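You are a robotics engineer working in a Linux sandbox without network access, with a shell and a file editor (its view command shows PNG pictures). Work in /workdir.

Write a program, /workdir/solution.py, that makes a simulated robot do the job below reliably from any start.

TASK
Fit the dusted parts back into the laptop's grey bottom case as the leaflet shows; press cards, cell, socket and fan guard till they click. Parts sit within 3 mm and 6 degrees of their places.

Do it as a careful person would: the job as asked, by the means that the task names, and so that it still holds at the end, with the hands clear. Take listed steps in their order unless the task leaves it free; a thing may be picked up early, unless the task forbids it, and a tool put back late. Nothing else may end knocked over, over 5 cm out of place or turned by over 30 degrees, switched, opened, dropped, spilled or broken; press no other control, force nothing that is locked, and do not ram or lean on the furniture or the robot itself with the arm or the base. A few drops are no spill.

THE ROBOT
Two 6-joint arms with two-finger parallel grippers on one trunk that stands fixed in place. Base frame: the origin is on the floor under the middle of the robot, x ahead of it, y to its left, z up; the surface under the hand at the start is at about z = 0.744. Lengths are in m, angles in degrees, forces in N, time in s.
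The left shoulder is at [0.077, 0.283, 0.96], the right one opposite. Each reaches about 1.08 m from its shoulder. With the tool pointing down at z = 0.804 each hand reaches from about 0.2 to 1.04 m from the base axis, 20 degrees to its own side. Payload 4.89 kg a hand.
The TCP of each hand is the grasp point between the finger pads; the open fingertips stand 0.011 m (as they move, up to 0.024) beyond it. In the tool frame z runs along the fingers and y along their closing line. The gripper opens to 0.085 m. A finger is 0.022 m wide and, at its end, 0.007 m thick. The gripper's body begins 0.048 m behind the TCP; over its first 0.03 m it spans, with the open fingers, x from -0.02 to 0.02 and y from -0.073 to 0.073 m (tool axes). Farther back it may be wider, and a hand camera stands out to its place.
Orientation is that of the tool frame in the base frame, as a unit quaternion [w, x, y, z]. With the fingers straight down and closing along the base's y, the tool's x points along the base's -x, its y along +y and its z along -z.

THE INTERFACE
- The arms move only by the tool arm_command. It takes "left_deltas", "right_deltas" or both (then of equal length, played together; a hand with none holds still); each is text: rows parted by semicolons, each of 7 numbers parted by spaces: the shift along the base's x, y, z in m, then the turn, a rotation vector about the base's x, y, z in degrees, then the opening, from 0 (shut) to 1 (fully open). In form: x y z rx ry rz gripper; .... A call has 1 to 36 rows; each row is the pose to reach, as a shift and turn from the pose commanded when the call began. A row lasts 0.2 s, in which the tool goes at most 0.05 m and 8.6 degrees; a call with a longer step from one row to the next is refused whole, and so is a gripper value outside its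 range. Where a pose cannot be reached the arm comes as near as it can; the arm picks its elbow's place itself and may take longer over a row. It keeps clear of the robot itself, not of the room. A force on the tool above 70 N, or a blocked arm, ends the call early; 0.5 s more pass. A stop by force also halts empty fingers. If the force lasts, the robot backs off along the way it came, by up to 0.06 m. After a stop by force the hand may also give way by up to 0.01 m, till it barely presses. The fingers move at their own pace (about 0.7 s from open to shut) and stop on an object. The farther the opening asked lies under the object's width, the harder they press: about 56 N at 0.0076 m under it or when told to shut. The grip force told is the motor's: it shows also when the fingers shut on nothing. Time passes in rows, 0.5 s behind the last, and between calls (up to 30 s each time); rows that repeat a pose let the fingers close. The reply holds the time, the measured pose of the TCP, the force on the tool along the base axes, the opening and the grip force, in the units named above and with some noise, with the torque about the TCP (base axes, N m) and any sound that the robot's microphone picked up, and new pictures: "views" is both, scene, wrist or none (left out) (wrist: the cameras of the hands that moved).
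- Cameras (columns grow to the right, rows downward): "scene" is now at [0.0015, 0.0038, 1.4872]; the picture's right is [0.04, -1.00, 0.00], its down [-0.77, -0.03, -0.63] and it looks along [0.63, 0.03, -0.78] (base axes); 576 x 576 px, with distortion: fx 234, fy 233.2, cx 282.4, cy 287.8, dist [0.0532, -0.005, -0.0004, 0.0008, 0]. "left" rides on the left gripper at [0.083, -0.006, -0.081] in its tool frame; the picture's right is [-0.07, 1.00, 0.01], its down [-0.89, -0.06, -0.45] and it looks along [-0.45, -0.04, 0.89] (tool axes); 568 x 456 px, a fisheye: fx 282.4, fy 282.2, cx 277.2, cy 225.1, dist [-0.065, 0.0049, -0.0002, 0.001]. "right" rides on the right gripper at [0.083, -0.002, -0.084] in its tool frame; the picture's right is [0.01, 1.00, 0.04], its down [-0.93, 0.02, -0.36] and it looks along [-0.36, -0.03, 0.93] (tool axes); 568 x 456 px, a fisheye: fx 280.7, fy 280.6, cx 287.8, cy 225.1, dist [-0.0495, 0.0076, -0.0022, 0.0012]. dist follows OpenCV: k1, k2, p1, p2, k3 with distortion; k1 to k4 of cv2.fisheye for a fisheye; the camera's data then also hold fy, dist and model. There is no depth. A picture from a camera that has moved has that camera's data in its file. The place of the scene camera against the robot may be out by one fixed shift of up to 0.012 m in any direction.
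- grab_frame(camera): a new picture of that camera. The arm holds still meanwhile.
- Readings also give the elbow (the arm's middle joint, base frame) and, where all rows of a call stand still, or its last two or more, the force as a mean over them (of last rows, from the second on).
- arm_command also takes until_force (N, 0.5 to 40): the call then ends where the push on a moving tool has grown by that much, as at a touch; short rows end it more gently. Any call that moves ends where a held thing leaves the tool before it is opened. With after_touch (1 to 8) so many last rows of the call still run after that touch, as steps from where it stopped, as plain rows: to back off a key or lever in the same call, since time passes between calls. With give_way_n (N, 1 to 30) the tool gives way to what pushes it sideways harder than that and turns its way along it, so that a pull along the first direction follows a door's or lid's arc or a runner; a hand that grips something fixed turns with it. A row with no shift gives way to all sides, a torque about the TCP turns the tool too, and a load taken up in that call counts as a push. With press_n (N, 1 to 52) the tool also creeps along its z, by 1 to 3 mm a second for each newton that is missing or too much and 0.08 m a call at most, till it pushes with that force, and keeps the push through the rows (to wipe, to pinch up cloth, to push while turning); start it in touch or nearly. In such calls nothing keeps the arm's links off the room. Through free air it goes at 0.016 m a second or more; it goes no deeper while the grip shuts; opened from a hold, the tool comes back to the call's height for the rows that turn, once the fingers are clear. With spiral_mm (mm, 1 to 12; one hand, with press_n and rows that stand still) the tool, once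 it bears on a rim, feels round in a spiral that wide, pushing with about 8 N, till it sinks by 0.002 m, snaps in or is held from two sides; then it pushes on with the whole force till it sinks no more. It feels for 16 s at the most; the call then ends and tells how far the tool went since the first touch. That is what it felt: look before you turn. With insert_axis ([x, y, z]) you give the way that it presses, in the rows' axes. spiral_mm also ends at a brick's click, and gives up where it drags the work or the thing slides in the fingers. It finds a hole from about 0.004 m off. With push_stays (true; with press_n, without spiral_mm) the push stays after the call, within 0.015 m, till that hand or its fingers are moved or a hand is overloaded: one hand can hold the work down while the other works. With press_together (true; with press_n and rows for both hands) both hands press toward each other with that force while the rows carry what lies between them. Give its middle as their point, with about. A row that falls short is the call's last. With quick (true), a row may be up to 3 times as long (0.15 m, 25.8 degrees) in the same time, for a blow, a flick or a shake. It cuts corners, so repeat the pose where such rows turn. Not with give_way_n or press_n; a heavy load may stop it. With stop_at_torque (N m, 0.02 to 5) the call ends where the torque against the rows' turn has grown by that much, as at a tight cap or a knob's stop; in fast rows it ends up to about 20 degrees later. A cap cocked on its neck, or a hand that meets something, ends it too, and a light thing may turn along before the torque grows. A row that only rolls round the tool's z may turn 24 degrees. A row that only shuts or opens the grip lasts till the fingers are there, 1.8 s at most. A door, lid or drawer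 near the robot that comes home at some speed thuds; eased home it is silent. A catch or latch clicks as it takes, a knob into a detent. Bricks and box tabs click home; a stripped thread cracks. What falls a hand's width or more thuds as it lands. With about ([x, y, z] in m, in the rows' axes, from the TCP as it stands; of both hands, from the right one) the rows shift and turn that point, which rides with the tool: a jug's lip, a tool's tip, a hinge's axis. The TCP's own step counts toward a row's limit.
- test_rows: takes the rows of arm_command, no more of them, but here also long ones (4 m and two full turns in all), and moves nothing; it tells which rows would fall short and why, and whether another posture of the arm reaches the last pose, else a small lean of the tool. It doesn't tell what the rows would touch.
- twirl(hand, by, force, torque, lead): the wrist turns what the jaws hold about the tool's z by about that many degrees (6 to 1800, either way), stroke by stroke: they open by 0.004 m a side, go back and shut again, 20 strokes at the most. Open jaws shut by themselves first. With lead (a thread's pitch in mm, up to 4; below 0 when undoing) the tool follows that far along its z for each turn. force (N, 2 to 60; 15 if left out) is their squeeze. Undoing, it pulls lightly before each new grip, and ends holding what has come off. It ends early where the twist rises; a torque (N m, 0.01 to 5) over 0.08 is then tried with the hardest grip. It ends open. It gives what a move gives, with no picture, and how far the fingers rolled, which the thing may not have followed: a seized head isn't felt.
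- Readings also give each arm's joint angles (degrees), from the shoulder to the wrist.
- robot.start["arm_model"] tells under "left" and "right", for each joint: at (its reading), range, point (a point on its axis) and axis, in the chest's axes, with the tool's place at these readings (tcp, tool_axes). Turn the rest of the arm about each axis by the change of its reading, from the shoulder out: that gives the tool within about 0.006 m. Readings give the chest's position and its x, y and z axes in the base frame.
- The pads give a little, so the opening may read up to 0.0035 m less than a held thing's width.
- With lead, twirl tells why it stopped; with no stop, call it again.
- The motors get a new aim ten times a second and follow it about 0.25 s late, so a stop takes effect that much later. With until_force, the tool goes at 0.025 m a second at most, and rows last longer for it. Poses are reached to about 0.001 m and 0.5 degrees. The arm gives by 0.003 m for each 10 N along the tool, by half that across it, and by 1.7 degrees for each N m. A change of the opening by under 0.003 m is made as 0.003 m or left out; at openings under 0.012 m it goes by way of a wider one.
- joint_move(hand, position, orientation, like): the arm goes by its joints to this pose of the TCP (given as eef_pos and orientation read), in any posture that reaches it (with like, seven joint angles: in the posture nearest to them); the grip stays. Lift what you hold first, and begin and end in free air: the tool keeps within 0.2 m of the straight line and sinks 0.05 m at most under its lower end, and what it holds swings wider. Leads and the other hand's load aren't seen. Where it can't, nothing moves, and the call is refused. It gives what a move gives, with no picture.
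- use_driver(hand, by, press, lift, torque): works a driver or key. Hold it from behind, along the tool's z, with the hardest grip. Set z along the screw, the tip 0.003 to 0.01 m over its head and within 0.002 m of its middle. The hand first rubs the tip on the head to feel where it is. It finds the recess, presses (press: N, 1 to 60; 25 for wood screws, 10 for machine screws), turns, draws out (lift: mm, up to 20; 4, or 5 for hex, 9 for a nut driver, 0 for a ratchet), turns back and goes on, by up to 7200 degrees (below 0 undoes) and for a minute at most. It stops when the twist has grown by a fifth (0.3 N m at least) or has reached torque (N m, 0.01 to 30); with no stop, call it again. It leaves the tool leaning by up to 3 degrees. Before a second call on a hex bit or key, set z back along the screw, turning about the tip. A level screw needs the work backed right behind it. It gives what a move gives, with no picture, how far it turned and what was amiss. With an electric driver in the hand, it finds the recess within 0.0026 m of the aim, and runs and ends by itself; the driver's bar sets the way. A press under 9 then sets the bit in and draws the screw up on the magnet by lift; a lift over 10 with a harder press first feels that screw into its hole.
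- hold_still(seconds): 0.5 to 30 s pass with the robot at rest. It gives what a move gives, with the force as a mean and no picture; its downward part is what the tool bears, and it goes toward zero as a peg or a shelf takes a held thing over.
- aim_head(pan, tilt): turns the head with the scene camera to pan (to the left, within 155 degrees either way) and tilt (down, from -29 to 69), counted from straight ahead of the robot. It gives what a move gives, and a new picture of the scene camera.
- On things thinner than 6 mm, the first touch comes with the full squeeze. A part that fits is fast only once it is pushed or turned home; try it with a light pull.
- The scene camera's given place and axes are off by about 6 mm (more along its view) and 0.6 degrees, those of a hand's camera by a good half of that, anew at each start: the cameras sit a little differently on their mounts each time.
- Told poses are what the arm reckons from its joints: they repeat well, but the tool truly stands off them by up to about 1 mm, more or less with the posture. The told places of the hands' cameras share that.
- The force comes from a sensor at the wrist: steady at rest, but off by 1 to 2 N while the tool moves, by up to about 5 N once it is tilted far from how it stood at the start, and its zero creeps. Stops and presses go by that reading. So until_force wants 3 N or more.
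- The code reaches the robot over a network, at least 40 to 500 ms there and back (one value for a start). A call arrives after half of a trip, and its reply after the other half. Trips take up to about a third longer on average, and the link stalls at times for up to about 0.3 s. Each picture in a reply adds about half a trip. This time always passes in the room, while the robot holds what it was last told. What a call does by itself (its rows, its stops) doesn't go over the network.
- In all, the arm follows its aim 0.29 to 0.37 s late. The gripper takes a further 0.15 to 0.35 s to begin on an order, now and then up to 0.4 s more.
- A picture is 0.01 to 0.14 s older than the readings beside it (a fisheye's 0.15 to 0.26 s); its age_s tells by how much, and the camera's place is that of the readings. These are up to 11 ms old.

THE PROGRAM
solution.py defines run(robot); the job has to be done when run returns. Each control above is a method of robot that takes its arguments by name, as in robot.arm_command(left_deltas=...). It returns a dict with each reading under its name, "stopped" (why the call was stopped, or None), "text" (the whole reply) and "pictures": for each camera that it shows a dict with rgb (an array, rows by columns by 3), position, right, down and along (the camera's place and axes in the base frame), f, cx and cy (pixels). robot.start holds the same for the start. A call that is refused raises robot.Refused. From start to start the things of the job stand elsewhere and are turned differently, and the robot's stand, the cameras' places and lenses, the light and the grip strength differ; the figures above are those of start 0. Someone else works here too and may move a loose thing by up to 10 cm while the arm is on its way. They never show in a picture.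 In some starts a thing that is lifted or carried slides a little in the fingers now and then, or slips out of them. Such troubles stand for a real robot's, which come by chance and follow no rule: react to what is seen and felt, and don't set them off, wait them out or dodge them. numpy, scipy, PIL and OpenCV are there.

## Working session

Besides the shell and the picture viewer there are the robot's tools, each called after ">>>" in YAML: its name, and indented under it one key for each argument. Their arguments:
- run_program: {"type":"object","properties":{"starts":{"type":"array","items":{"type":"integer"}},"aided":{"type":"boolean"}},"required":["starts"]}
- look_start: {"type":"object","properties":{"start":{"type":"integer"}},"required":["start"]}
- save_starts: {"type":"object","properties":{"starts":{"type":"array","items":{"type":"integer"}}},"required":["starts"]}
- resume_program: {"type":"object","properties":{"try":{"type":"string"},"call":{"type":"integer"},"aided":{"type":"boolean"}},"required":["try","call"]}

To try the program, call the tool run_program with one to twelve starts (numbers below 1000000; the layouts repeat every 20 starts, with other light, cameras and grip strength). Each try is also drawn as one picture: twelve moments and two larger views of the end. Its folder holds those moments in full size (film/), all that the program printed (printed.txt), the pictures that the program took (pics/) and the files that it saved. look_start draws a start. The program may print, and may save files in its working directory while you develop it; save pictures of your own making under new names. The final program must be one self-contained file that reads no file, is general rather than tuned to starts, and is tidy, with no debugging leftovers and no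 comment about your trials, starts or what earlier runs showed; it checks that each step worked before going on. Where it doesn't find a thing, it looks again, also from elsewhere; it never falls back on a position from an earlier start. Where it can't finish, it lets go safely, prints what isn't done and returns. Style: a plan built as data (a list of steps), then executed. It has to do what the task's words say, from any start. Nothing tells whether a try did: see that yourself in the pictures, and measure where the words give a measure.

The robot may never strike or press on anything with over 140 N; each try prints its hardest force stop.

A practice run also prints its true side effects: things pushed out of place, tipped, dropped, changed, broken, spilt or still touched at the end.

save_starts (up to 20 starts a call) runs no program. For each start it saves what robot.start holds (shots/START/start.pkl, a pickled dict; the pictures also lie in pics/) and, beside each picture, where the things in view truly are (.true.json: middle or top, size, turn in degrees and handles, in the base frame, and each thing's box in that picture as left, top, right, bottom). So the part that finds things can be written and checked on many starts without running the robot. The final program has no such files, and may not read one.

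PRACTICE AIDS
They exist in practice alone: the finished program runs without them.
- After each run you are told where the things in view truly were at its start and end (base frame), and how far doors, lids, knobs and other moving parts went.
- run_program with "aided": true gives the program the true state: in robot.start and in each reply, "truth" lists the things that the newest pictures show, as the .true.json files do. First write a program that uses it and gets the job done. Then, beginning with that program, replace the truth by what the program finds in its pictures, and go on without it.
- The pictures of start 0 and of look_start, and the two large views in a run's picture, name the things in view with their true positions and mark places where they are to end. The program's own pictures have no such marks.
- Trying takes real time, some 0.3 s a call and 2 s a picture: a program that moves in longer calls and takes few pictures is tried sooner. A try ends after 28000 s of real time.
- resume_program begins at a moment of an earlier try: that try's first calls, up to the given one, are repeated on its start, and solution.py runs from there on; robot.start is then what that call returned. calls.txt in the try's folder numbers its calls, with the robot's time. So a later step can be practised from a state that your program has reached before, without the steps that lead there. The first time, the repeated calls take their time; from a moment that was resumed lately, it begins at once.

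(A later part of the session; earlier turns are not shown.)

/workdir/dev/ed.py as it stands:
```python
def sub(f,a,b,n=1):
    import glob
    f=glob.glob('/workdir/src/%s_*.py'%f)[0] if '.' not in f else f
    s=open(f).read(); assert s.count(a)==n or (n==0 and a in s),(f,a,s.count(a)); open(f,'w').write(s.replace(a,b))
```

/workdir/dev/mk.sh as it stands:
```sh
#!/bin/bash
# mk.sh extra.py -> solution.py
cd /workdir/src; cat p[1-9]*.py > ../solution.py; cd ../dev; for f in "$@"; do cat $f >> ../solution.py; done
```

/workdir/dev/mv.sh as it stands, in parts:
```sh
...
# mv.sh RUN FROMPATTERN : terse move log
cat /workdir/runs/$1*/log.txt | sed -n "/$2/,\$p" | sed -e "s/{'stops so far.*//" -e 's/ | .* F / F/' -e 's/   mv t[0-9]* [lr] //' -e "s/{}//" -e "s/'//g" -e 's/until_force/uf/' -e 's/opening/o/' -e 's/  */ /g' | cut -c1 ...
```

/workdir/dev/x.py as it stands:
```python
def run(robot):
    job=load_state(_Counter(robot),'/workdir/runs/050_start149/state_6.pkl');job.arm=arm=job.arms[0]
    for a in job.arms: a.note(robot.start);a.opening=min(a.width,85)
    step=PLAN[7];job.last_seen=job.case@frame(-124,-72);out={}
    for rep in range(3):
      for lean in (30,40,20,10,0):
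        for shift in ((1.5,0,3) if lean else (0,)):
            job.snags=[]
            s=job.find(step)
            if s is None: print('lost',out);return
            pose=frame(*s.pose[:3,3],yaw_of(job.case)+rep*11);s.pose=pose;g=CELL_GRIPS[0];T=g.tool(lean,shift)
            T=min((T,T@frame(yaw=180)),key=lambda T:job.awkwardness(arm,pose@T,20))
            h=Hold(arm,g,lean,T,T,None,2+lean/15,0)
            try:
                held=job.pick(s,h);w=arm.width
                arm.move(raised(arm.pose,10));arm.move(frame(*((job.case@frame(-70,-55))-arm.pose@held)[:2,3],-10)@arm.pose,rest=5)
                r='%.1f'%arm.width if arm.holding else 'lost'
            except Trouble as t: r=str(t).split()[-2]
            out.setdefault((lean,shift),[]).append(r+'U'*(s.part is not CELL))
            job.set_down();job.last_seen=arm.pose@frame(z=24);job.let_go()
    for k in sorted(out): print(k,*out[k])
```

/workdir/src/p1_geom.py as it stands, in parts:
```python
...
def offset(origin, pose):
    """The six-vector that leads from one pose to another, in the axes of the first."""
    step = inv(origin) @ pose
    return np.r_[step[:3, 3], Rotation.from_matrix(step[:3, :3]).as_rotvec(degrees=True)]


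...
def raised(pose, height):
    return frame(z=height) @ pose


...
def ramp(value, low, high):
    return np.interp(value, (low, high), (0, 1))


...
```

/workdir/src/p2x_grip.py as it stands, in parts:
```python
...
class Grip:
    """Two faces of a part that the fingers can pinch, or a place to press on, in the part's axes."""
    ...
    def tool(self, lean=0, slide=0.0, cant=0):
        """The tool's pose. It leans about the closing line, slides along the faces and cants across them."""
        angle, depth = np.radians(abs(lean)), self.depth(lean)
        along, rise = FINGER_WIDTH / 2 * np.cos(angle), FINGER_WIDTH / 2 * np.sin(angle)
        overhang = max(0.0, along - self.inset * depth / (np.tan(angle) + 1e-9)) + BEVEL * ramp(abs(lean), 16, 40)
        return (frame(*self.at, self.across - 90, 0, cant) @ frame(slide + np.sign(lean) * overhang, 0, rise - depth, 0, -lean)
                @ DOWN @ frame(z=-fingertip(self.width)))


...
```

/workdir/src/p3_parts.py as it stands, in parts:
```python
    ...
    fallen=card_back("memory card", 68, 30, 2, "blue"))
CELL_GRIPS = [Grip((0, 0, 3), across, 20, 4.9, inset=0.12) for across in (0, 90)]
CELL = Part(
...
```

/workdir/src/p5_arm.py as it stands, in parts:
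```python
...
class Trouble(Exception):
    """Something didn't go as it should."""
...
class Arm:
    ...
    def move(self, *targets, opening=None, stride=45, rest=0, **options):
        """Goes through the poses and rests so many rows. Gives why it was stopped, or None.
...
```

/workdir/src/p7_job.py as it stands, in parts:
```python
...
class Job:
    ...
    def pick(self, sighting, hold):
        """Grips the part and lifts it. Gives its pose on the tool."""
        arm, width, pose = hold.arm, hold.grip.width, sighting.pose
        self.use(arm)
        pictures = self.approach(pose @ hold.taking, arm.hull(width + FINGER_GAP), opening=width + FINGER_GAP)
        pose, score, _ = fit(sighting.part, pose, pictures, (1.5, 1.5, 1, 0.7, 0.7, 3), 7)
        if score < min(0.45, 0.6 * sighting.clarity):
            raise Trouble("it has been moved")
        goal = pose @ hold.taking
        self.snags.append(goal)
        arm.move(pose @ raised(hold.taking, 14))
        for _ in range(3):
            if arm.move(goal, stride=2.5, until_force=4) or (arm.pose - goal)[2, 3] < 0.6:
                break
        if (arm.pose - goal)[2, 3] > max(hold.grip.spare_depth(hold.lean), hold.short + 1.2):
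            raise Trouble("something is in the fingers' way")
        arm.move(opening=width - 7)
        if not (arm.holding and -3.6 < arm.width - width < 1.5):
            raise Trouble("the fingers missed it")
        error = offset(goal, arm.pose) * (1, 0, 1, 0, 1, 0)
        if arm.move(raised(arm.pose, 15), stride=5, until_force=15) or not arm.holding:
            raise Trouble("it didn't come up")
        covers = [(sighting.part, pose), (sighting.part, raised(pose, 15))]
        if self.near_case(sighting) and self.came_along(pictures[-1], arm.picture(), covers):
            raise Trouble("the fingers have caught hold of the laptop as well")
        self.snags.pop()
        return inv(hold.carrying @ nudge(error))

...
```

```bash
cd /workdir/dev; grep -E "'opening': 13|until_force': 4\} z 7[67]" ../runs/051_start149/log.txt | grep -B1 "'opening': 13" | grep -v "^--" | sed -e 's/   mv t[0-9]* l //' -e 's/ | .* F / F/' -e "s/{'stops so far.*//" -e "s/{'[a-z_]*': [0-9]*} //" -e 's/stopped in row 1 (left hand)://' | cut -c1-110 | paste - - | sed -e 's/  */ /g' -e 's/ w 2[56].. g 0//' | cat -n; grep -h "force on the" ../runs/051_start149/texts.txt | cut -c1-600; grep -h -B3 "force on the tool passed" ../runs/0[345]*/log.txt | grep "force on" | cut -c1-60
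```

```text
     1	z 778.9 err -0.28 0.43 3.20 F[2. 0.4 1.4] STOP 	z 779.3 err 0.20 -1.10 0.40 F[2.2 1.1 0.6] w 19.5 g 56 
     2	z 778.9 err 0.50 -0.26 3.30 F[1.8 1.2 1.8] STOP 	z 779.3 err 0.00 -0.10 0.40 F[1.9 1.2 1.2] w 19.5 g 62 
     3	z 778.7 err -0.02 -0.33 2.91 F[2.1 1.2 1.7] STOP 	z 779.1 err 0.10 0.10 0.40 F[2. 1.2 1. ] w 19.2 g 54 
     4	z 778.0 err 0.27 -0.28 3.40 F[1.9 1.1 2.1] STOP 	z 778.4 err 0.10 -0.10 0.40 F[2.1 1.1 0.8] w 19.5 g 56 
     5	z 777.9 err 0.11 0.30 2.55 F[2.6 1.2 1.3] STOP 	z 778.3 err -0.10 0.10 0.40 F[2.9 1.2 0.1] w 19.5 g 55 
     6	z 778.1 err -0.36 -0.01 3.06 F[1.9 0.9 1.1] STOP 	z 778.5 err 0.10 0.00 0.40 F[2.1 0.6 0.3] w 18.9 g 46 
     7	z 779.0 err 0.04 0.02 3.20 F[0.4 1.4 1.1] STOP 	z 779.3 err 0.20 -0.10 0.30 F[0.5 1.5 2.7] w 19.5 g 55 
     8	z 778.7 err -0.14 -0.28 2.59 F[1.3 0.6 1.4] STOP 	z 779.0 err -0.10 0.00 0.30 F[1.1 0.8 0.6] w 19.5 g 54 
     9	z 778.9 err 0.19 0.54 2.83 F[1.1 0.7 1.9] STOP 	z 779.3 err 0.10 -0.10 0.40 F[0.8 1. 3.7] w 19.5 g 55 
    10	z 778.2 err 0.45 0.31 2.98 F[0.5 0.4 1.2] STOP 	z 781.6 err 0.50 -0.10 3.40 F[0.5 1.5 2.2] w 12.0 g 0 the held thing left the tool; the commanded pose is now
    11	z 778.1 err -0.39 -0.14 3.08 F[0.7 0.4 1.1] STOP 	z 778.5 err 0.00 0.00 0.40 F[-0.1 0.6 3.2] w 19.5 g 62 
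    12	z 778.0 err 0.25 0.16 3.41 F[0.3 0.9 1.9] STOP 	z 778.4 err 0.10 -0.10 0.40 F[0.5 1. 3.3] w 19.5 g 55 
    13	z 776.4 err 0.72 -0.07 1.34 F[0.5 0.3 1.8] w 26.4 g 1 STOP 	z 777.0 err 0.10 0.00 0.60 F[-0.1 0.6 3.1] w 19.5 g 56 
    14	z 778.8 err 0.67 0.60 2.60 F[2. 0.6 1.1] STOP 	z 779.2 err 0.10 0.10 0.40 F[1.9 1.2 0.3] w 19.5 g 56 
    15	z 778.7 err 0.53 -0.13 2.39 F[2.1 1.5 1.1] STOP 	z 779.1 err 0.20 0.10 0.40 F[2.1 1.2 0.5] w 19.5 g 55 
    16	z 778.8 err 0.51 -0.35 2.72 F[2.5 1. 0.8] STOP 	z 779.3 err -0.90 0.10 0.50 F[2.1 1.6 0.6] w 19.2 g 54 
    17	z 777.8 err -0.05 -0.13 3.01 F[2.5 1. 1.5] STOP 	z 778.1 err 0.10 0.30 0.30 F[2.9 1.2 0.6] w 19.5 g 54 
    18	z 778.2 err 0.14 -0.07 2.72 F[2.7 1.4 0.7] STOP 	z 778.6 err 0.10 0.10 0.40 F[2.3 1.2 0.2] w 19.5 g 55 
    19	z 778.0 err 0.36 0.01 2.30 F[2.5 0.9 1.1] STOP 	z 778.3 err 0.10 -0.10 0.30 F[2.8 1.1 0.4] w 18.9 g 55 
    20	z 778.6 err 0.43 0.09 2.79 F[0.8 1.3 1.4] STOP 	z 779.0 err -0.10 -0.10 0.40 F[0.6 1.1 3.8] w 19.5 g 56 
    21	z 778.9 err 0.50 0.40 2.27 F[1.5 1. 1.5] STOP 	z 779.2 err -1.30 0.10 0.30 F[1.4 1.1 1. ] w 19.5 g 55 
    22	z 778.7 err -0.24 0.17 2.47 F[1.3 0.3 1.5] STOP 	z 779.2 err 0.00 0.00 0.50 F[1.5 0.6 0.7] w 19.5 g 55 
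    23	z 778.1 err -0.07 0.36 3.40 F[0.5 0.3 0.9] STOP 	z 781.6 err 1.20 -1.00 3.50 F[ 0.4 -0.3 1.5] w 13.1 g 0 the held thing left the tool; the commanded pose is 
    24	z 778.2 err -0.24 -0.75 3.53 F[0.2 0.4 1.7] STOP 	z 778.6 err 1.10 0.10 0.40 F[0.1 0.8 0.9] w 19.5 g 55 
    25	z 777.7 err 0.45 -0.13 2.84 F[-0.1 0.1 1.2] STOP 	z 778.1 err 0.10 -0.10 0.40 F[-0.2 0.7 3.2] w 19.5 g 55 
    26	z 776.5 err 0.51 0.50 1.82 F[0.2 0.7 1.6] STOP 	z 776.9 err -0.10 0.00 0.40 F[0. 0.4 1. ] w 19.5 g 55 
    27	z 778.8 err 0.20 0.10 3.24 F[2.3 1. 1.8] STOP 	z 779.2 err 0.10 0.00 0.40 F[2.1 0.9 0.7] w 19.5 g 55 
    28	z 778.6 err 0.27 0.03 2.22 F[1.9 0.2 1. ] STOP 	z 779.0 err 0.00 0.10 0.40 F[2.2 0.5 0.4] w 20.0 g 54 
    29	z 779.0 err 0.16 0.17 2.22 F[1.4 0.6 1. ] STOP 	z 779.4 err 0.00 0.10 0.40 F[2.6 0.8 1.1] w 19.2 g 52 
    30	z 778.1 err -0.47 0.37 2.96 F[2.3 0.3 1.5] STOP 	z 778.5 err 0.10 0.00 0.40 F[2.4 0.6 0.8] w 19.2 g 54 
    31	z 778.1 err 0.57 -0.50 2.79 F[3.1 0.3 1.1] STOP 	z 778.5 err 0.10 0.10 0.40 F[2.4 0.9 0.1] w 20.0 g 55 
    32	z 778.1 err -0.13 0.18 2.86 F[2.9 0.3 1.1] STOP 	z 778.4 err 0.10 0.20 0.30 F[2.4 0.7 0.3] w 18.9 g 45 
    33	z 778.9 err 0.39 -0.43 2.76 F[1.2 1.1 1.6] STOP 	z 779.2 err 0.00 0.50 0.30 F[1.4 0.1 0.6] w 20.0 g 56 
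    34	z 778.7 err 0.09 0.21 2.66 F[1.8 0.6 1.1] STOP 	z 780.2 err 0.20 0.20 1.50 F[1.5 0.6 0.6] w 12.0 g 0 the force on the tool passed its limit at 116 N (the rea
    35	z 778.8 err 0.24 -0.21 2.53 F[1.6 0.6 1.3] STOP 	z 779.3 err 0.10 0.00 0.50 F[1.1 0. 3.4] w 19.5 g 55 
    36	z 778.1 err 0.72 0.17 2.50 F[0.8 0.3 1.1] STOP 	z 781.1 err 0.50 0.00 3.00 F[0.2 0.8 6.8] w 13.1 g 1 
    37	z 778.1 err -0.17 0.28 3.00 F[0.5 0.2 1.4] STOP 	z 781.3 err 0.20 0.00 3.20 F[-0.2 1.7 5.2] w 13.1 g 1 the force on the tool passed its limit at 70 N (the r
    38	z 776.7 err -0.30 -0.58 1.91 F[-0.1 0.4 1.4] STOP 	z 777.1 err 0.00 -0.10 0.40 F[0.4 0. 3. ] w 19.5 g 55 
{'stride': 2.5, 'until_force': 4} ['time_s: 1087.1', "left joints allow a turn about the tool's z of: [180.0, -160.0]", 'stops so far: 1, the hardest at 70 N', "stopped in row 6 (left hand): the force on the tool changed by as much as was asked; the commanded pose now lies on the row's line, as far along as the tool got"]
{'stride': 2, 'until_force': 4} ['time_s: 1098.0', "left joints allow a turn about the tool's z of: [180.0, -160.0]", 'stops so far: 1, the hardest at 70 N', "stopped in row 10 (left hand): the force on the tool changed by as much as was asked; the commanded pose now lies on the row's line, as far along as the tool got"]
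{'stride': 2.5, 'until_force': 4} ['time_s: 1119.4', "left joints allow a turn about the tool's z of: [180.0, -160.0]", 'stops so far: 1, the hardest at 70 N', "stopped in row 6 (left hand): the force on the tool changed by as much as was asked; the commanded pose now lies on the row's line, as far along as the tool got"]
{'stride': 2, 'until_force': 4} ['time_s: 1129.3', "left joints allow a turn about the tool's z of: [180.0, -160.0]", 'stops so far: 1, the hardest at 70 N', "stopped in row 11 (left hand): the force on the tool changed by as much as was asked; the commanded pose now lies on the row's line, as far along as the tool got"]
{'stride': 2.5, 'until_force': 4} ['time_s: 1150.0', "left joints allow a turn about the tool's z of: [180.0, -160.0]", 'stops so far: 1, the hardest at 70 N', "stopped in row 6 (left hand): the force on the tool changed by as much as was asked; the commanded pose now lies on the row's line, as far along as the tool got"]
{'stride': 2, 'until_force': 4} ['time_s: 1160.1', "left joints allow a turn about the tool's z of: [180.0, -160.0]", 'stops so far: 1, the hardest at 70 N', "stopped in row 10 (left hand): the force on the tool changed by as much as was asked; the commanded pose now lies on the row's line, as far along as the tool got"]
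{'stride': 2.5, 'until_force': 4} ['time_s: 1182.1', "left joints allow a turn about the tool's z of: [180.0, -160.0]", 'stops so far: 1, the hardest at 70 N', "stopped in row 6 (left hand): the force on the tool changed by as much as was asked; the commanded pose now lies on the row's line, as far along as the tool got"]
{'stride': 2, 'until_force': 4} ['time_s: 1192.7', "left joints allow a turn about the tool's z of: [180.0, -160.0]", 'stops so far: 1, the hardest at 70 N', "stopped in row 10 (left hand): the force on the tool changed by as much as was asked; the commanded pose now lies on the row's line, as far along as the tool got"]
{'stride': 2.5, 'until_force': 4} ['time_s: 1214.5', "left joints allow a turn about the tool's z of: [180.0, -160.0]", 'stops so far: 1, the hardest at 70 N', "stopped in row 6 (left hand): the force on the tool changed by as much as was asked; the commanded pose now lies on the row's line, as far along as the tool got"]
{'stride': 2, 'until_force': 4} ['time_s: 1225.2', "left joints allow a turn about the tool's z of: [180.0, -160.0]", 'stops so far: 1, the hardest at 70 N', "stopped in row 10 (left hand): the force on the tool changed by as much as was asked; the commanded pose now lies on the row's line, as far along as the tool got"]
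{'stride': 2.5, 'until_force': 4} ['time_s: 1247.0', "left joints allow a turn about the tool's z of: [180.0, -160.0]", 'stops so far: 1, the hardest at 70 N', "stopped in row 6 (left hand): the force on the tool changed by as much as was asked; the commanded pose now lies on the row's line, as far along as the tool got"]
{'stride': 2, 'until_force': 4} ['time_s: 1257.5', "left joints allow a turn about the tool's z of: [180.0, -160.0]", 'stops so far: 1, the hardest at 70 N', "stopped in row 10 (left hand): the force on the tool changed by as much as was asked; the commanded pose now lies on the row's line, as far along as the tool got"]
{'stride': 2.5, 'until_force': 4} ['time_s: 1279.6', "left joints allow a turn about the tool's z of: [180.0, -160.0]", 'stops so far: 1, the hardest at 70 N', "stopped in row 6 (left hand): the force on the tool changed by as much as was asked; the commanded pose now lies on the row's line, as far along as the tool got"]
{'stride': 2, 'until_force': 4} ['time_s: 1290.4', "left joints allow a turn about the tool's z of: [180.0, -160.0]", 'stops so far: 1, the hardest at 70 N', "stopped in row 11 (left hand): the force on the tool changed by as much as was asked; the commanded pose now lies on the row's line, as far along as the tool got"]
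{'stride': 2.5, 'until_force': 4} ['time_s: 1311.0', "left joints allow a turn about the tool's z of: [180.0, -160.0]", 'stops so far: 1, the hardest at 70 N', "stopped in row 6 (left hand): the force on the tool changed by as much as was asked; the commanded pose now lies on the row's line, as far along as the tool got"]
{'stride': 2, 'until_force': 4} ['time_s: 1321.0', "left joints allow a turn about the tool's z of: [180.0, -160.0]", 'stops so far: 1, the hardest at 70 N', "stopped in row 10 (left hand): the force on the tool changed by as much as was asked; the commanded pose now lies on the row's line, as far along as the tool got"]
{'stride': 2.5, 'until_force': 4} ['time_s: 1341.9', "left joints allow a turn about the tool's z of: [180.0, -160.0]", 'stops so far: 1, the hardest at 70 N', "stopped in row 6 (left hand): the force on the tool changed by as much as was asked; the commanded pose now lies on the row's line, as far along as the tool got"]
{'stride': 2, 'until_force': 4} ['time_s: 1352.1', "left joints allow a turn about the tool's z of: [180.0, -160.0]", 'stops so far: 1, the hardest at 70 N', "stopped in row 11 (left hand): the force on the tool changed by as much as was asked; the commanded pose now lies on the row's line, as far along as the tool got"]
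{'stride': 2.5, 'until_force': 4} ['time_s: 1372.3', "left joints allow a turn about the tool's z of: [190.0, -160.0]", 'stops so far: 1, the hardest at 70 N', "stopped in row 6 (left hand): the force on the tool changed by as much as was asked; the commanded pose now lies on the row's line, as far along as the tool got"]
{'stride': 2.5, 'until_force': 4} ['time_s: 1394.0', "left joints allow a turn about the tool's z of: [190.0, -160.0]", 'stops so far: 1, the hardest at 70 N', "stopped in row 6 (left hand): the force on the tool changed by as much as was asked; the commanded pose now lies on the row's line, as far along as the tool got"]
{'stride': 2, 'until_force': 4} ['time_s: 1404.2', "left joints allow a turn about the tool's z of: [190.0, -160.0]", 'stops so far: 1, the hardest at 70 N', "stopped in row 10 (left hand): the force on the tool changed by as much as was asked; the commanded pose now lies on the row's line, as far along as the tool got"]
{'stride': 2.5, 'until_force': 4} ['time_s: 1423.6', "left joints allow a turn about the tool's z of: [190.0, -160.0]", 'stops so far: 1, the hardest at 70 N', "stopped in row 6 (left hand): the force on the tool changed by as much as was asked; the commanded pose now lies on the row's line, as far along as the tool got"]
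{'stride': 2, 'until_force': 4} ['time_s: 1434.5', "left joints allow a turn about the tool's z of: [190.0, -160.0]", 'stops so far: 1, the hardest at 70 N', "stopped in row 10 (left hand): the force on the tool changed by as much as was asked; the commanded pose now lies on the row's line, as far along as the tool got"]
{'stride': 2.5, 'until_force': 4} ['time_s: 1461.3', "left joints allow a turn about the tool's z of: [10.0, -340.0]", 'stops so far: 1, the hardest at 70 N', "stopped in row 1 (left hand): the force on the tool changed by as much as was asked; the commanded pose now lies on the row's line, as far along as the tool got"]
{'stride': 2, 'until_force': 4} ['time_s: 1472.1', "left joints allow a turn about the tool's z of: [10.0, -340.0]", 'stops so far: 1, the hardest at 70 N', "stopped in row 10 (left hand): the force on the tool changed by as much as was asked; the commanded pose now lies on the row's line, as far along as the tool got"]
{'stride': 2.5, 'until_force': 4} ['time_s: 1498.8', "left joints allow a turn about the tool's z of: [190.0, -150.0]", 'stops so far: 1, the hardest at 70 N', "stopped in row 6 (left hand): the force on the tool changed by as much as was asked; the commanded pose now lies on the row's line, as far along as the tool got"]
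{'stride': 2, 'until_force': 4} ['time_s: 1509.6', "left joints allow a turn about the tool's z of: [190.0, -150.0]", 'stops so far: 1, the hardest at 70 N', "stopped in row 10 (left hand): the force on the tool changed by as much as was asked; the commanded pose now lies on the row's line, as far along as the tool got"]
{'stride': 2.5, 'until_force': 4} ['time_s: 1530.9', "left joints allow a turn about the tool's z of: [190.0, -150.0]", 'stops so far: 1, the hardest at 70 N', "stopped in row 6 (left hand): the force on the tool changed by as much as was asked; the commanded pose now lies on the row's line, as far along as the tool got"]
{'stride': 2, 'until_force': 4} ['time_s: 1541.7', "left joints allow a turn about the tool's z of: [190.0, -150.0]", 'stops so far: 1, the hardest at 70 N', "stopped in row 11 (left hand): the force on the tool changed by as much as was asked; the commanded pose now lies on the row's line, as far along as the tool got"]
{'stride': 2.5, 'until_force': 4} ['time_s: 1563.4', "left joints allow a turn about the tool's z of: [190.0, -150.0]", 'stops so far: 1, the hardest at 70 N', "stopped in row 6 (left hand): the force on the tool changed by as much as was asked; the commanded pose now lies on the row's line, as far along as the tool got"]
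{'stride': 2, 'until_force': 4} ['time_s: 1573.5', "left joints allow a turn about the tool's z of: [190.0, -150.0]", 'stops so far: 1, the hardest at 70 N', "stopped in row 11 (left hand): the force on the tool changed by as much as was asked; the commanded pose now lies on the row's line, as far along as the tool got"]
{'stride': 2.5, 'until_force': 4} ['time_s: 1595.7', "left joints allow a turn about the tool's z of: [190.0, -150.0]", 'stops so far: 1, the hardest at 70 N', "stopped in row 6 (left hand): the force on the tool changed by as much as was asked; the commanded pose now lies on the row's line, as far along as the tool got"]
{'stride': 2, 'until_force': 4} ['time_s: 1605.7', "left joints allow a turn about the tool's z of: [190.0, -150.0]", 'stops so far: 1, the hardest at 70 N', "stopped in row 11 (left hand): the force on the tool changed by as much as was asked; the commanded pose now lies on the row's line, as far along as the tool got"]
{'stride': 2.5, 'until_force': 4} ['time_s: 1627.9', "left joints allow a turn about the tool's z of: [190.0, -150.0]", 'stops so far: 1, the hardest at 70 N', "stopped in row 6 (left hand): the force on the tool changed by as much as was asked; the commanded pose now lies on the row's line, as far along as the tool got"]
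{'stride': 2, 'until_force': 4} ['time_s: 1638.5', "left joints allow a turn about the tool's z of: [190.0, -150.0]", 'stops so far: 1, the hardest at 70 N', "stopped in row 11 (left hand): the force on the tool changed by as much as was asked; the commanded pose now lies on the row's line, as far along as the tool got"]
{'stride': 2.5, 'until_force': 4} ['time_s: 1660.8', "left joints allow a turn about the tool's z of: [190.0, -150.0]", 'stops so far: 1, the hardest at 70 N', "stopped in row 6 (left hand): the force on the tool changed by as much as was asked; the commanded pose now lies on the row's line, as far along as the tool got"]
{'stride': 2, 'until_force': 4} ['time_s: 1670.7', "left joints allow a turn about the tool's z of: [190.0, -150.0]", 'stops so far: 1, the hardest at 70 N', "stopped in row 10 (left hand): the force on the tool changed by as much as was asked; the commanded pose now lies on the row's line, as far along as the tool got"]
{'stride': 2.5, 'until_force': 4} ['time_s: 1692.1', "left joints allow a turn about the tool's z of: [190.0, -150.0]", 'stops so far: 1, the hardest at 70 N', "stopped in row 6 (left hand): the force on the tool changed by as much as was asked; the commanded pose now lies on the row's line, as far along as the tool got"]
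{'stride': 2, 'until_force': 4} ['time_s: 1702.9', "left joints allow a turn about the tool's z of: [190.0, -150.0]", 'stops so far: 1, the hardest at 70 N', "stopped in row 10 (left hand): the force on the tool changed by as much as was asked; the commanded pose now lies on the row's line, as far along as the tool got"]
{'stride': 2.5, 'until_force': 4} ['time_s: 1724.2', "left joints allow a turn about the tool's z of: [190.0, -150.0]", 'stops so far: 1, the hardest at 70 N', "stopped in row 6 (left hand): the force on the tool changed by as much as was asked; the commanded pose now lies on the row's line, as far along as the tool got"]
{'stride': 2, 'until_force': 4} ['time_s: 1734.4', "left joints allow a turn about the tool's z of: [190.0, -150.0]", 'stops so far: 1, the hardest at 70 N', "stopped in row 11 (left hand): the force on the tool changed by as much as was asked; the commanded pose now lies on the row's line, as far along as the tool got"]
{'stride': 2.5, 'until_force': 4} ['time_s: 1755.7', "left joints allow a turn about the tool's z of: [190.0, -150.0]", 'stops so far: 1, the hardest at 70 N', "stopped in row 6 (left hand): the force on the tool changed by as much as was asked; the commanded pose now lies on the row's line, as far along as the tool got"]
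{'stride': 2, 'until_force': 4} ['time_s: 1765.9', "left joints allow a turn about the tool's z of: [190.0, -150.0]", 'stops so far: 1, the hardest at 70 N', "stopped in row 11 (left hand): the force on the tool changed by as much as was asked; the commanded pose now lies on the row's line, as far along as the tool got"]
{'stride': 2.5, 'until_force': 4} ['time_s: 1786.0', "left joints allow a turn about the tool's z of: [200.0, -150.0]", 'stops so far: 1, the hardest at 70 N', "stopped in row 6 (left hand): the force on the tool changed by as much as was asked; the commanded pose now lies on the row's line, as far along as the tool got"]
{'stride': 2.5, 'until_force': 4} ['time_s: 1808.2', "left joints allow a turn about the tool's z of: [200.0, -150.0]", 'stops so far: 1, the hardest at 70 N', "stopped in row 6 (left hand): the force on the tool changed by as much as was asked; the commanded pose now lies on the row's line, as far along as the tool got"]
{'stride': 2, 'until_force': 4} ['time_s: 1818.3', "left joints allow a turn about the tool's z of: [200.0, -150.0]", 'stops so far: 1, the hardest at 70 N', "stopped in row 11 (left hand): the force on the tool changed by as much as was asked; the commanded pose now lies on the row's line, as far along as the tool got"]
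{'stride': 2.5, 'until_force': 4} ['time_s: 1838.1', "left joints allow a turn about the tool's z of: [200.0, -150.0]", 'stops so far: 1, the hardest at 70 N', "stopped in row 6 (left hand): the force on the tool changed by as much as was asked; the commanded pose now lies on the row's line, as far along as the tool got"]
{'stride': 2, 'until_force': 4} ['time_s: 1848.8', "left joints allow a turn about the tool's z of: [200.0, -150.0]", 'stops so far: 1, the hardest at 70 N', "stopped in row 10 (left hand): the force on the tool changed by as much as was asked; the commanded pose now lies on the row's line, as far along as the tool got"]
{'stride': 2.5, 'until_force': 4} ['time_s: 1873.9', "left joints allow a turn about the tool's z of: [20.0, -320.0]", 'stops so far: 1, the hardest at 70 N', "stopped in row 6 (left hand): the force on the tool changed by as much as was asked; the commanded pose now lies on the row's line, as far along as the tool got"]
{'stride': 2, 'until_force': 4} ['time_s: 1884.8', "left joints allow a turn about the tool's z of: [20.0, -320.0]", 'stops so far: 1, the hardest at 70 N', "stopped in row 10 (left hand): the force on the tool changed by as much as was asked; the commanded pose now lies on the row's line, as far along as the tool got"]
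{'stride': 2.5, 'until_force': 4} ['time_s: 1910.6', "left joints allow a turn about the tool's z of: [200.0, -140.0]", 'stops so far: 1, the hardest at 70 N', "stopped in row 6 (left hand): the force on the tool changed by as much as was asked; the commanded pose now lies on the row's line, as far along as the tool got"]
{'stride': 2, 'until_force': 4} ['time_s: 1921.4', "left joints allow a turn about the tool's z of: [200.0, -140.0]", 'stops so far: 1, the hardest at 70 N', "stopped in row 10 (left hand): the force on the tool changed by as much as was asked; the commanded pose now lies on the row's line, as far along as the tool got"]
{'stride': 2.5, 'until_force': 4} ['time_s: 1942.9', "left joints allow a turn about the tool's z of: [200.0, -140.0]", 'stops so far: 1, the hardest at 70 N', "stopped in row 6 (left hand): the force on the tool changed by as much as was asked; the commanded pose now lies on the row's line, as far along as the tool got"]
{'stride': 2, 'until_force': 4} ['time_s: 1953.8', "left joints allow a turn about the tool's z of: [200.0, -140.0]", 'stops so far: 1, the hardest at 70 N', "stopped in row 10 (left hand): the force on the tool changed by as much as was asked; the commanded pose now lies on the row's line, as far along as the tool got"]
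{'stride': 2.5, 'until_force': 4} ['time_s: 1975.8', "left joints allow a turn about the tool's z of: [200.0, -140.0]", 'stops so far: 1, the hardest at 70 N', "stopped in row 6 (left hand): the force on the tool changed by as much as was asked; the commanded pose now lies on the row's line, as far along as the tool got"]
{'stride': 2, 'until_force': 4} ['time_s: 1985.7', "left joints allow a turn about the tool's z of: [200.0, -140.0]", 'stops so far: 1, the hardest at 70 N', "stopped in row 10 (left hand): the force on the tool changed by as much as was asked; the commanded pose now lies on the row's line, as far along as the tool got"]
{'stride': 2.5, 'until_force': 4} ['time_s: 2007.7', "left joints allow a turn about the tool's z of: [200.0, -150.0]", 'stops so far: 1, the hardest at 70 N', "stopped in row 6 (left hand): the force on the tool changed by as much as was asked; the commanded pose now lies on the row's line, as far along as the tool got"]
{'stride': 2, 'until_force': 4} ['time_s: 2017.6', "left joints allow a turn about the tool's z of: [200.0, -150.0]", 'stops so far: 1, the hardest at 70 N', "stopped in row 10 (left hand): the force on the tool changed by as much as was asked; the commanded pose now lies on the row's line, as far along as the tool got"]
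{'stride': 2.5, 'until_force': 4} ['time_s: 2039.7', "left joints allow a turn about the tool's z of: [200.0, -150.0]", 'stops so far: 1, the hardest at 70 N', "stopped in row 6 (left hand): the force on the tool changed by as much as was asked; the commanded pose now lies on the row's line, as far along as the tool got"]
{'stride': 2, 'until_force': 4} ['time_s: 2050.2', "left joints allow a turn about the tool's z of: [200.0, -150.0]", 'stops so far: 1, the hardest at 70 N', "stopped in row 10 (left hand): the force on the tool changed by as much as was asked; the commanded pose now lies on the row's line, as far along as the tool got"]
{'stride': 2.5, 'until_force': 4} ['time_s: 2072.1', "left joints allow a turn about the tool's z of: [200.0, -150.0]", 'stops so far: 1, the hardest at 70 N', "stopped in row 6 (left hand): the force on the tool changed by as much as was asked; the commanded pose now lies on the row's line, as far along as the tool got"]
{'stride': 2, 'until_force': 4} ['time_s: 2082.1', "left joints allow a turn about the tool's z of: [200.0, -150.0]", 'stops so far: 1, the hardest at 70 N', "stopped in row 10 (left hand): the force on the tool changed by as much as was asked; the commanded pose now lies on the row's line, as far along as the tool got"]
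{'stride': 2.5, 'until_force': 4} ['time_s: 2104.0', "left joints allow a turn about the tool's z of: [200.0, -140.0]", 'stops so far: 1, the hardest at 70 N', "stopped in row 6 (left hand): the force on the tool changed by as much as was asked; the commanded pose now lies on the row's line, as far along as the tool got"]
{'stride': 2, 'until_force': 4} ['time_s: 2114.7', "left joints allow a turn about the tool's z of: [200.0, -140.0]", 'stops so far: 1, the hardest at 70 N', "stopped in row 11 (left hand): the force on the tool changed by as much as was asked; the commanded pose now lies on the row's line, as far along as the tool got"]
{'stride': 2.5, 'until_force': 4} ['time_s: 2135.2', "left joints allow a turn about the tool's z of: [200.0, -140.0]", 'stops so far: 1, the hardest at 70 N', "stopped in row 6 (left hand): the force on the tool changed by as much as was asked; the commanded pose now lies on the row's line, as far along as the tool got"]
{'opening': 13} ['time_s: 2137.5', "left joints allow a turn about the tool's z of: [200.0, -140.0]", 'stops so far: 2, the hardest at 116 N', 'stopped in row 1 (left hand): the force on the tool passed its limit at 116 N (the readings are from after the stop); the commanded pose is now the measured one']
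{'stride': 2.5, 'until_force': 4} ['time_s: 2158.7', "left joints allow a turn about the tool's z of: [210.0, -140.0]", 'stops so far: 2, the hardest at 116 N', "stopped in row 6 (left hand): the force on the tool changed by as much as was asked; the commanded pose now lies on the row's line, as far along as the tool got"]
{'stride': 2, 'until_force': 4} ['time_s: 2169.4', "left joints allow a turn about the tool's z of: [200.0, -140.0]", 'stops so far: 2, the hardest at 116 N', "stopped in row 10 (left hand): the force on the tool changed by as much as was asked; the commanded pose now lies on the row's line, as far along as the tool got"]
{'stride': 2.5, 'until_force': 4} ['time_s: 2189.6', "left joints allow a turn about the tool's z of: [210.0, -140.0]", 'stops so far: 2, the hardest at 116 N', "stopped in row 6 (left hand): the force on the tool changed by as much as was asked; the commanded pose now lies on the row's line, as far along as the tool got"]
{'stride': 2.5, 'until_force': 4} ['time_s: 2216.2', "left joints allow a turn about the tool's z of: [210.0, -140.0]", 'stops so far: 2, the hardest at 116 N', "stopped in row 6 (left hand): the force on the tool changed by as much as was asked; the commanded pose now lies on the row's line, as far along as the tool got"]
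{'opening': 13} ['time_s: 2217.5', "left joints allow a turn about the tool's z of: [210.0, -140.0]", 'stops so far: 3, the hardest at 116 N', 'stopped in row 1 (left hand): the force on the tool passed its limit at 70 N (the readings are from after the stop); the commanded pose is now the measured one']
{'stride': 2.5, 'until_force': 4} ['time_s: 2237.8', "left joints allow a turn about the tool's z of: [210.0, -140.0]", 'stops so far: 3, the hardest at 116 N', "stopped in row 6 (left hand): the force on the tool changed by as much as was asked; the commanded pose now lies on the row's line, as far along as the tool got"]
{'stride': 2.5, 'until_force': 4} ['time_s: 2263.1', "left joints allow a turn about the tool's z of: [30.0, -310.0]", 'stops so far: 3, the hardest at 116 N', "stopped in row 6 (left hand): the force on the tool changed by as much as was asked; the commanded pose now lies on the row's line, as far along as the tool got"]
{'stride': 2, 'until_force': 4} ['time_s: 2273.9', "left joints allow a turn about the tool's z of: [30.0, -310.0]", 'stops so far: 3, the hardest at 116 N', "stopped in row 10 (left hand): the force on the tool changed by as much as was asked; the commanded pose now lies on the row's line, as far along as the tool got"]
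   mv t1699 r {'opening': 85.0} z 885.1 err 142.45 -100.51 5
 TROUBLE find stopped in row 1 (right hand): the force on th
   mv t1710 r {'opening': 85.0} z 977.2 err 37.48 -343.40 15
 TROUBLE find stopped in row 1 (right hand): the force on th
   mv t1716 r {'opening': 85.0} z 991.6 err 41.77 -369.22 16
 TROUBLE find stopped in row 2 (right hand): the force on th
   mv t1717 r {'opening': 88.0} z 1126.2 err 18.10 -71.30 13
   mv t1719 r {} z 1046.8 err -2.20 -28.30 -97.40 | 9.23 -2.
   mv t751 l {'opening': 61} z 762.1 err -0.30 -0.80 2.00 | 
   mv t1212 l {'until_force': 15} z 775.1 err -0.30 -0.50 -1
   mv t983 l {'opening': 13} z 781.9 err 0.70 0.10 3.00 | 0.
   mv t2138 l {'opening': 13} z 780.2 err 0.20 0.20 1.50 | -
   mv t2218 l {'opening': 13} z 781.3 err 0.20 0.00 3.20 | 0
```

```bash
cd /workdir/dev; cat > e1.py <<'E'
from ed import sub
sub('p2x','BEVEL * ramp(abs(lean), 16, 40)','BEVEL * ramp(abs(lean), 16, 21)')
sub('p3','Grip((0, 0, 3), across, 20, 4.9, inset=0.12)','Grip((0, 0, 2.6), across, 20, 4.6, inset=0.13)')
sub('p7','''        arm.move(opening=width - 7)
        if not (arm.holding and -3.6 < arm.width - width < 1.5):
            raise Trouble("the fingers missed it")
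        error = offset(goal, arm.pose) * (1, 0, 1, 0, 1, 0)
        if arm.move(raised(arm.pose, 15), stride=5, until_force=15) or not arm.holding:
            raise Trouble("it didn't come up")
''','''        arm.move(opening=width - (LIGHT_SQUEEZE if sighting.part.height < 4 else FIRM_SQUEEZE))
        if not (arm.holding and -3.6 < arm.width - width < 1.5):
            raise Trouble("the fingers missed it")
        error = offset(goal, arm.pose) * (1, 0, 1, 0, 1, 0)
        if arm.move(raised(arm.pose, 15), stride=5, until_force=15) or arm.move(opening=width - FIRM_SQUEEZE) or not arm.holding:
            raise Trouble("it didn't come up")
''')
sub('p2x','''BEVEL = ''','''FIRM_SQUEEZE = 7.0      # how far under a part's width they are told to close,
LIGHT_SQUEEZE = 2.8     # and while they could still ride up on a thin part and jam it against its support
BEVEL = ''')
s=open('x.py').read().replace('range(3)','range(7)').replace('(30,40,20,10,0)','(20,24,32,10)').replace('((1.5,0,3) if lean else (0,))','((0,) if lean>10 else (1.5,))');open('x.py','w').write(s)
E
python e1.py; ./mk.sh rec.py x.py
```

```text
(no output)
```

>>> resume_program:
  try: "050_start149"
  call: 542

```text
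start 149: the program ran to its end; ended at 1929 s after 500 calls; force stops 2, the hardest at 70 N; side effects: the hand isn't clear of lap cell; picture: runs/052_start149/film.png
truly, at the start (base frame, m): dusted mainboard middle [0.868, 0.349, 0.765], turned -76.0 degrees; laptop processor middle [0.598, 0.178, 0.758], turned -112.0 degrees; copper heat pipe middle [0.698, 0.348, 0.754], turned -89.0 degrees; laptop fan middle [0.615, 0.418, 0.753], turned 120.0 degrees; laptop battery middle [0.856, -0.28, 0.754], turned 89.0 degrees; laptop disk middle [0.757, -0.204, 0.761], turned -179.0 degrees; laptop speaker middle [0.607, -0.258, 0.753], turned 106.0 degrees; laptop speaker middle [0.681, -0.334, 0.753], turned 119.0 degrees; port board middle [0.753, -0.333, 0.76], turned -89.0 degrees; steel fan guard middle [0.612, 0.308, 0.757], turned -97.0 degrees; laptop memory card middle [0.599, 0.091, 0.757], turned -95.0 degrees; laptop memory card middle [0.597, -0.002, 0.757], turned 74.0 degrees; wireless card middle [0.601, -0.083, 0.757], turned 65.0 degrees; flash card middle [0.606, -0.148, 0.757], turned -112.0 degrees; clock cell middle [0.594, 0.232, 0.757], turned -69.0 degrees; charging socket middle [0.638, -0.32, 0.754], turned 99.0 degrees
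truly, at the end (base frame, m): dusted mainboard middle [0.82, 0.026, 0.762], turned -89.0 degrees; laptop processor middle [0.842, 0.081, 0.76], turned -89.0 degrees; copper heat pipe middle [0.843, 0.034, 0.764], turned 92.0 degrees; laptop fan middle [0.82, 0.161, 0.758], turned -89.0 degrees; laptop battery middle [0.856, -0.28, 0.754], turned 89.0 degrees; laptop disk middle [0.757, -0.204, 0.761], turned -179.0 degrees; laptop speaker middle [0.607, -0.258, 0.753], turned 106.0 degrees; laptop speaker middle [0.681, -0.334, 0.753], turned 119.0 degrees; port board middle [0.753, -0.333, 0.76], turned -89.0 degrees; steel fan guard middle [0.82, 0.161, 0.761], turned -89.0 degrees; laptop memory card middle [0.852, 0.005, 0.76], turned -89.0 degrees; laptop memory card middle [0.796, 0.004, 0.76], turned -89.0 degrees; wireless card middle [0.602, -0.083, 0.757], turned 65.0 degrees; flash card middle [0.606, -0.148, 0.757], turned -112.0 degrees; clock cell middle [0.71, 0.108, 0.754], turned -47.0 degrees; charging socket middle [0.638, -0.32, 0.754], turned 99.0 degrees
(10, 1.5) come missed come missed 19.5 missed missed
(20, 0) 19.5 20.0 20.0 20.0 20.0 19.5 20.0
(24, 0) 19.5 19.5 20.0 20.0 19.5 19.5 20.0
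(32, 0) 19.5 20.0 20.0 20.0 19.5 19.5 20.0
```

```bash
cd /workdir/dev; grep -E "'opening': (13|17.2)" ../runs/052_start149/log.txt | grep -o " w [0-9.]* g [0-9]*" | tr -d '\n'
```

```text
 w 19.5 g 17 w 19.5 g 50 w 19.5 g 17 w 19.5 g 50 w 19.5 g 12 w 19.5 g 52 w 19.5 g 16 w 12.8 g 0 w 20.0 g 16 w 20.0 g 59 w 20.0 g 13 w 19.5 g 52 w 20.0 g 13 w 20.0 g 58 w 14.7 g 1 w 20.0 g 13 w 20.0 g 58 w 20.0 g 14 w 20.0 g 51 w 20.0 g 15 w 20.0 g 54 w 20.0 g 18 w 12.8 g 1 w 20.0 g 15 w 20.0 g 60 w 20.0 g 17 w 20.0 g 60 w 20.0 g 13 w 20.0 g 51 w 17.9 g 5 w 20.0 g 15 w 20.0 g 52 w 19.5 g 18 w 19.5 g 52 w 19.5 g 17 w 19.5 g 51 w 19.5 g 17 w 19.5 g 53 w 20.0 g 18 w 20.0 g 51 w 19.5 g 18 w 19.5 g 52 w 19.5 g 16 w 19.5 g 52 w 17.9 g 3 w 20.0 g 24 w 20.0 g 53 w 20.0 g 18 w 20.0 g 60 w 20.0 g 24 w 20.0 g 52 w 17.3 g 0
```

```bash
cd /workdir; ls; ls src dev; wc -l src/*.py; cat dev/mk.sh
```

```text
dev
lst.py
pics
runs
shots
solution.py
src
start0
v
dev:
ba.py
base0.py
c11.pkl
c11b.pkl
c4.py
cal4.pkl
cal7.pkl
callat.sh
cat.sh
cells.pkl
cells2.pkl
drop.py
dry.py
e1.py
ed.py
ex1.py
ex2.py
ex3.py
ex4.py
ex5.py
ex6.py
ex7.py
ex8.py
ex9.py
full.py
insp.py
lg.py
lib.py
m1.py
m11.pkl
m2.py
m3.py
map7.pkl
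mk.sh
mv.py
mv.sh
ov.py
reach.py
rec.py
res.sh
sc.py
sfm.py
sfm2.py
sfm2b.py
sfm3.py
show.py
spk.pkl
src_v1
t1.py
t10.py
t11.py
t12.py
t13.py
t14.py
t15.py
t16.py
t17.py
t18.py
t19.py
t2.py
t20.py
t21.py
t22.py
t23.py
t24.py
t25.py
t26.py
t27.py
t28.py
t29.py
t3.py
t30.py
t31.py
t32.py
t33.py
t34.py
t35.py
t36.py
t37.py
t38.py
t39.py
t4.py
t40.py
t41.py
t42.py
t43.py
t44.py
t45.py
t46.py
t5.py
t6.py
t7.py
t8.py
t9.py
vt.py
x.py
z.py

src:
p1_geom.py
p2_model.py
p2x_grip.py
p3_parts.py
p4_vision.py
p5_arm.py
p6_plan.py
p7_job.py
   97 src/p1_geom.py
  141 src/p2_model.py
   94 src/p2x_grip.py
  152 src/p3_parts.py
  293 src/p4_vision.py
  127 src/p5_arm.py
   49 src/p6_plan.py
  617 src/p7_job.py
 1570 total
#!/bin/bash
# mk.sh extra.py -> solution.py
cd /workdir/src; cat p[1-9]*.py > ../solution.py; cd ../dev; for f in "$@"; do cat $f >> ../solution.py; done
```

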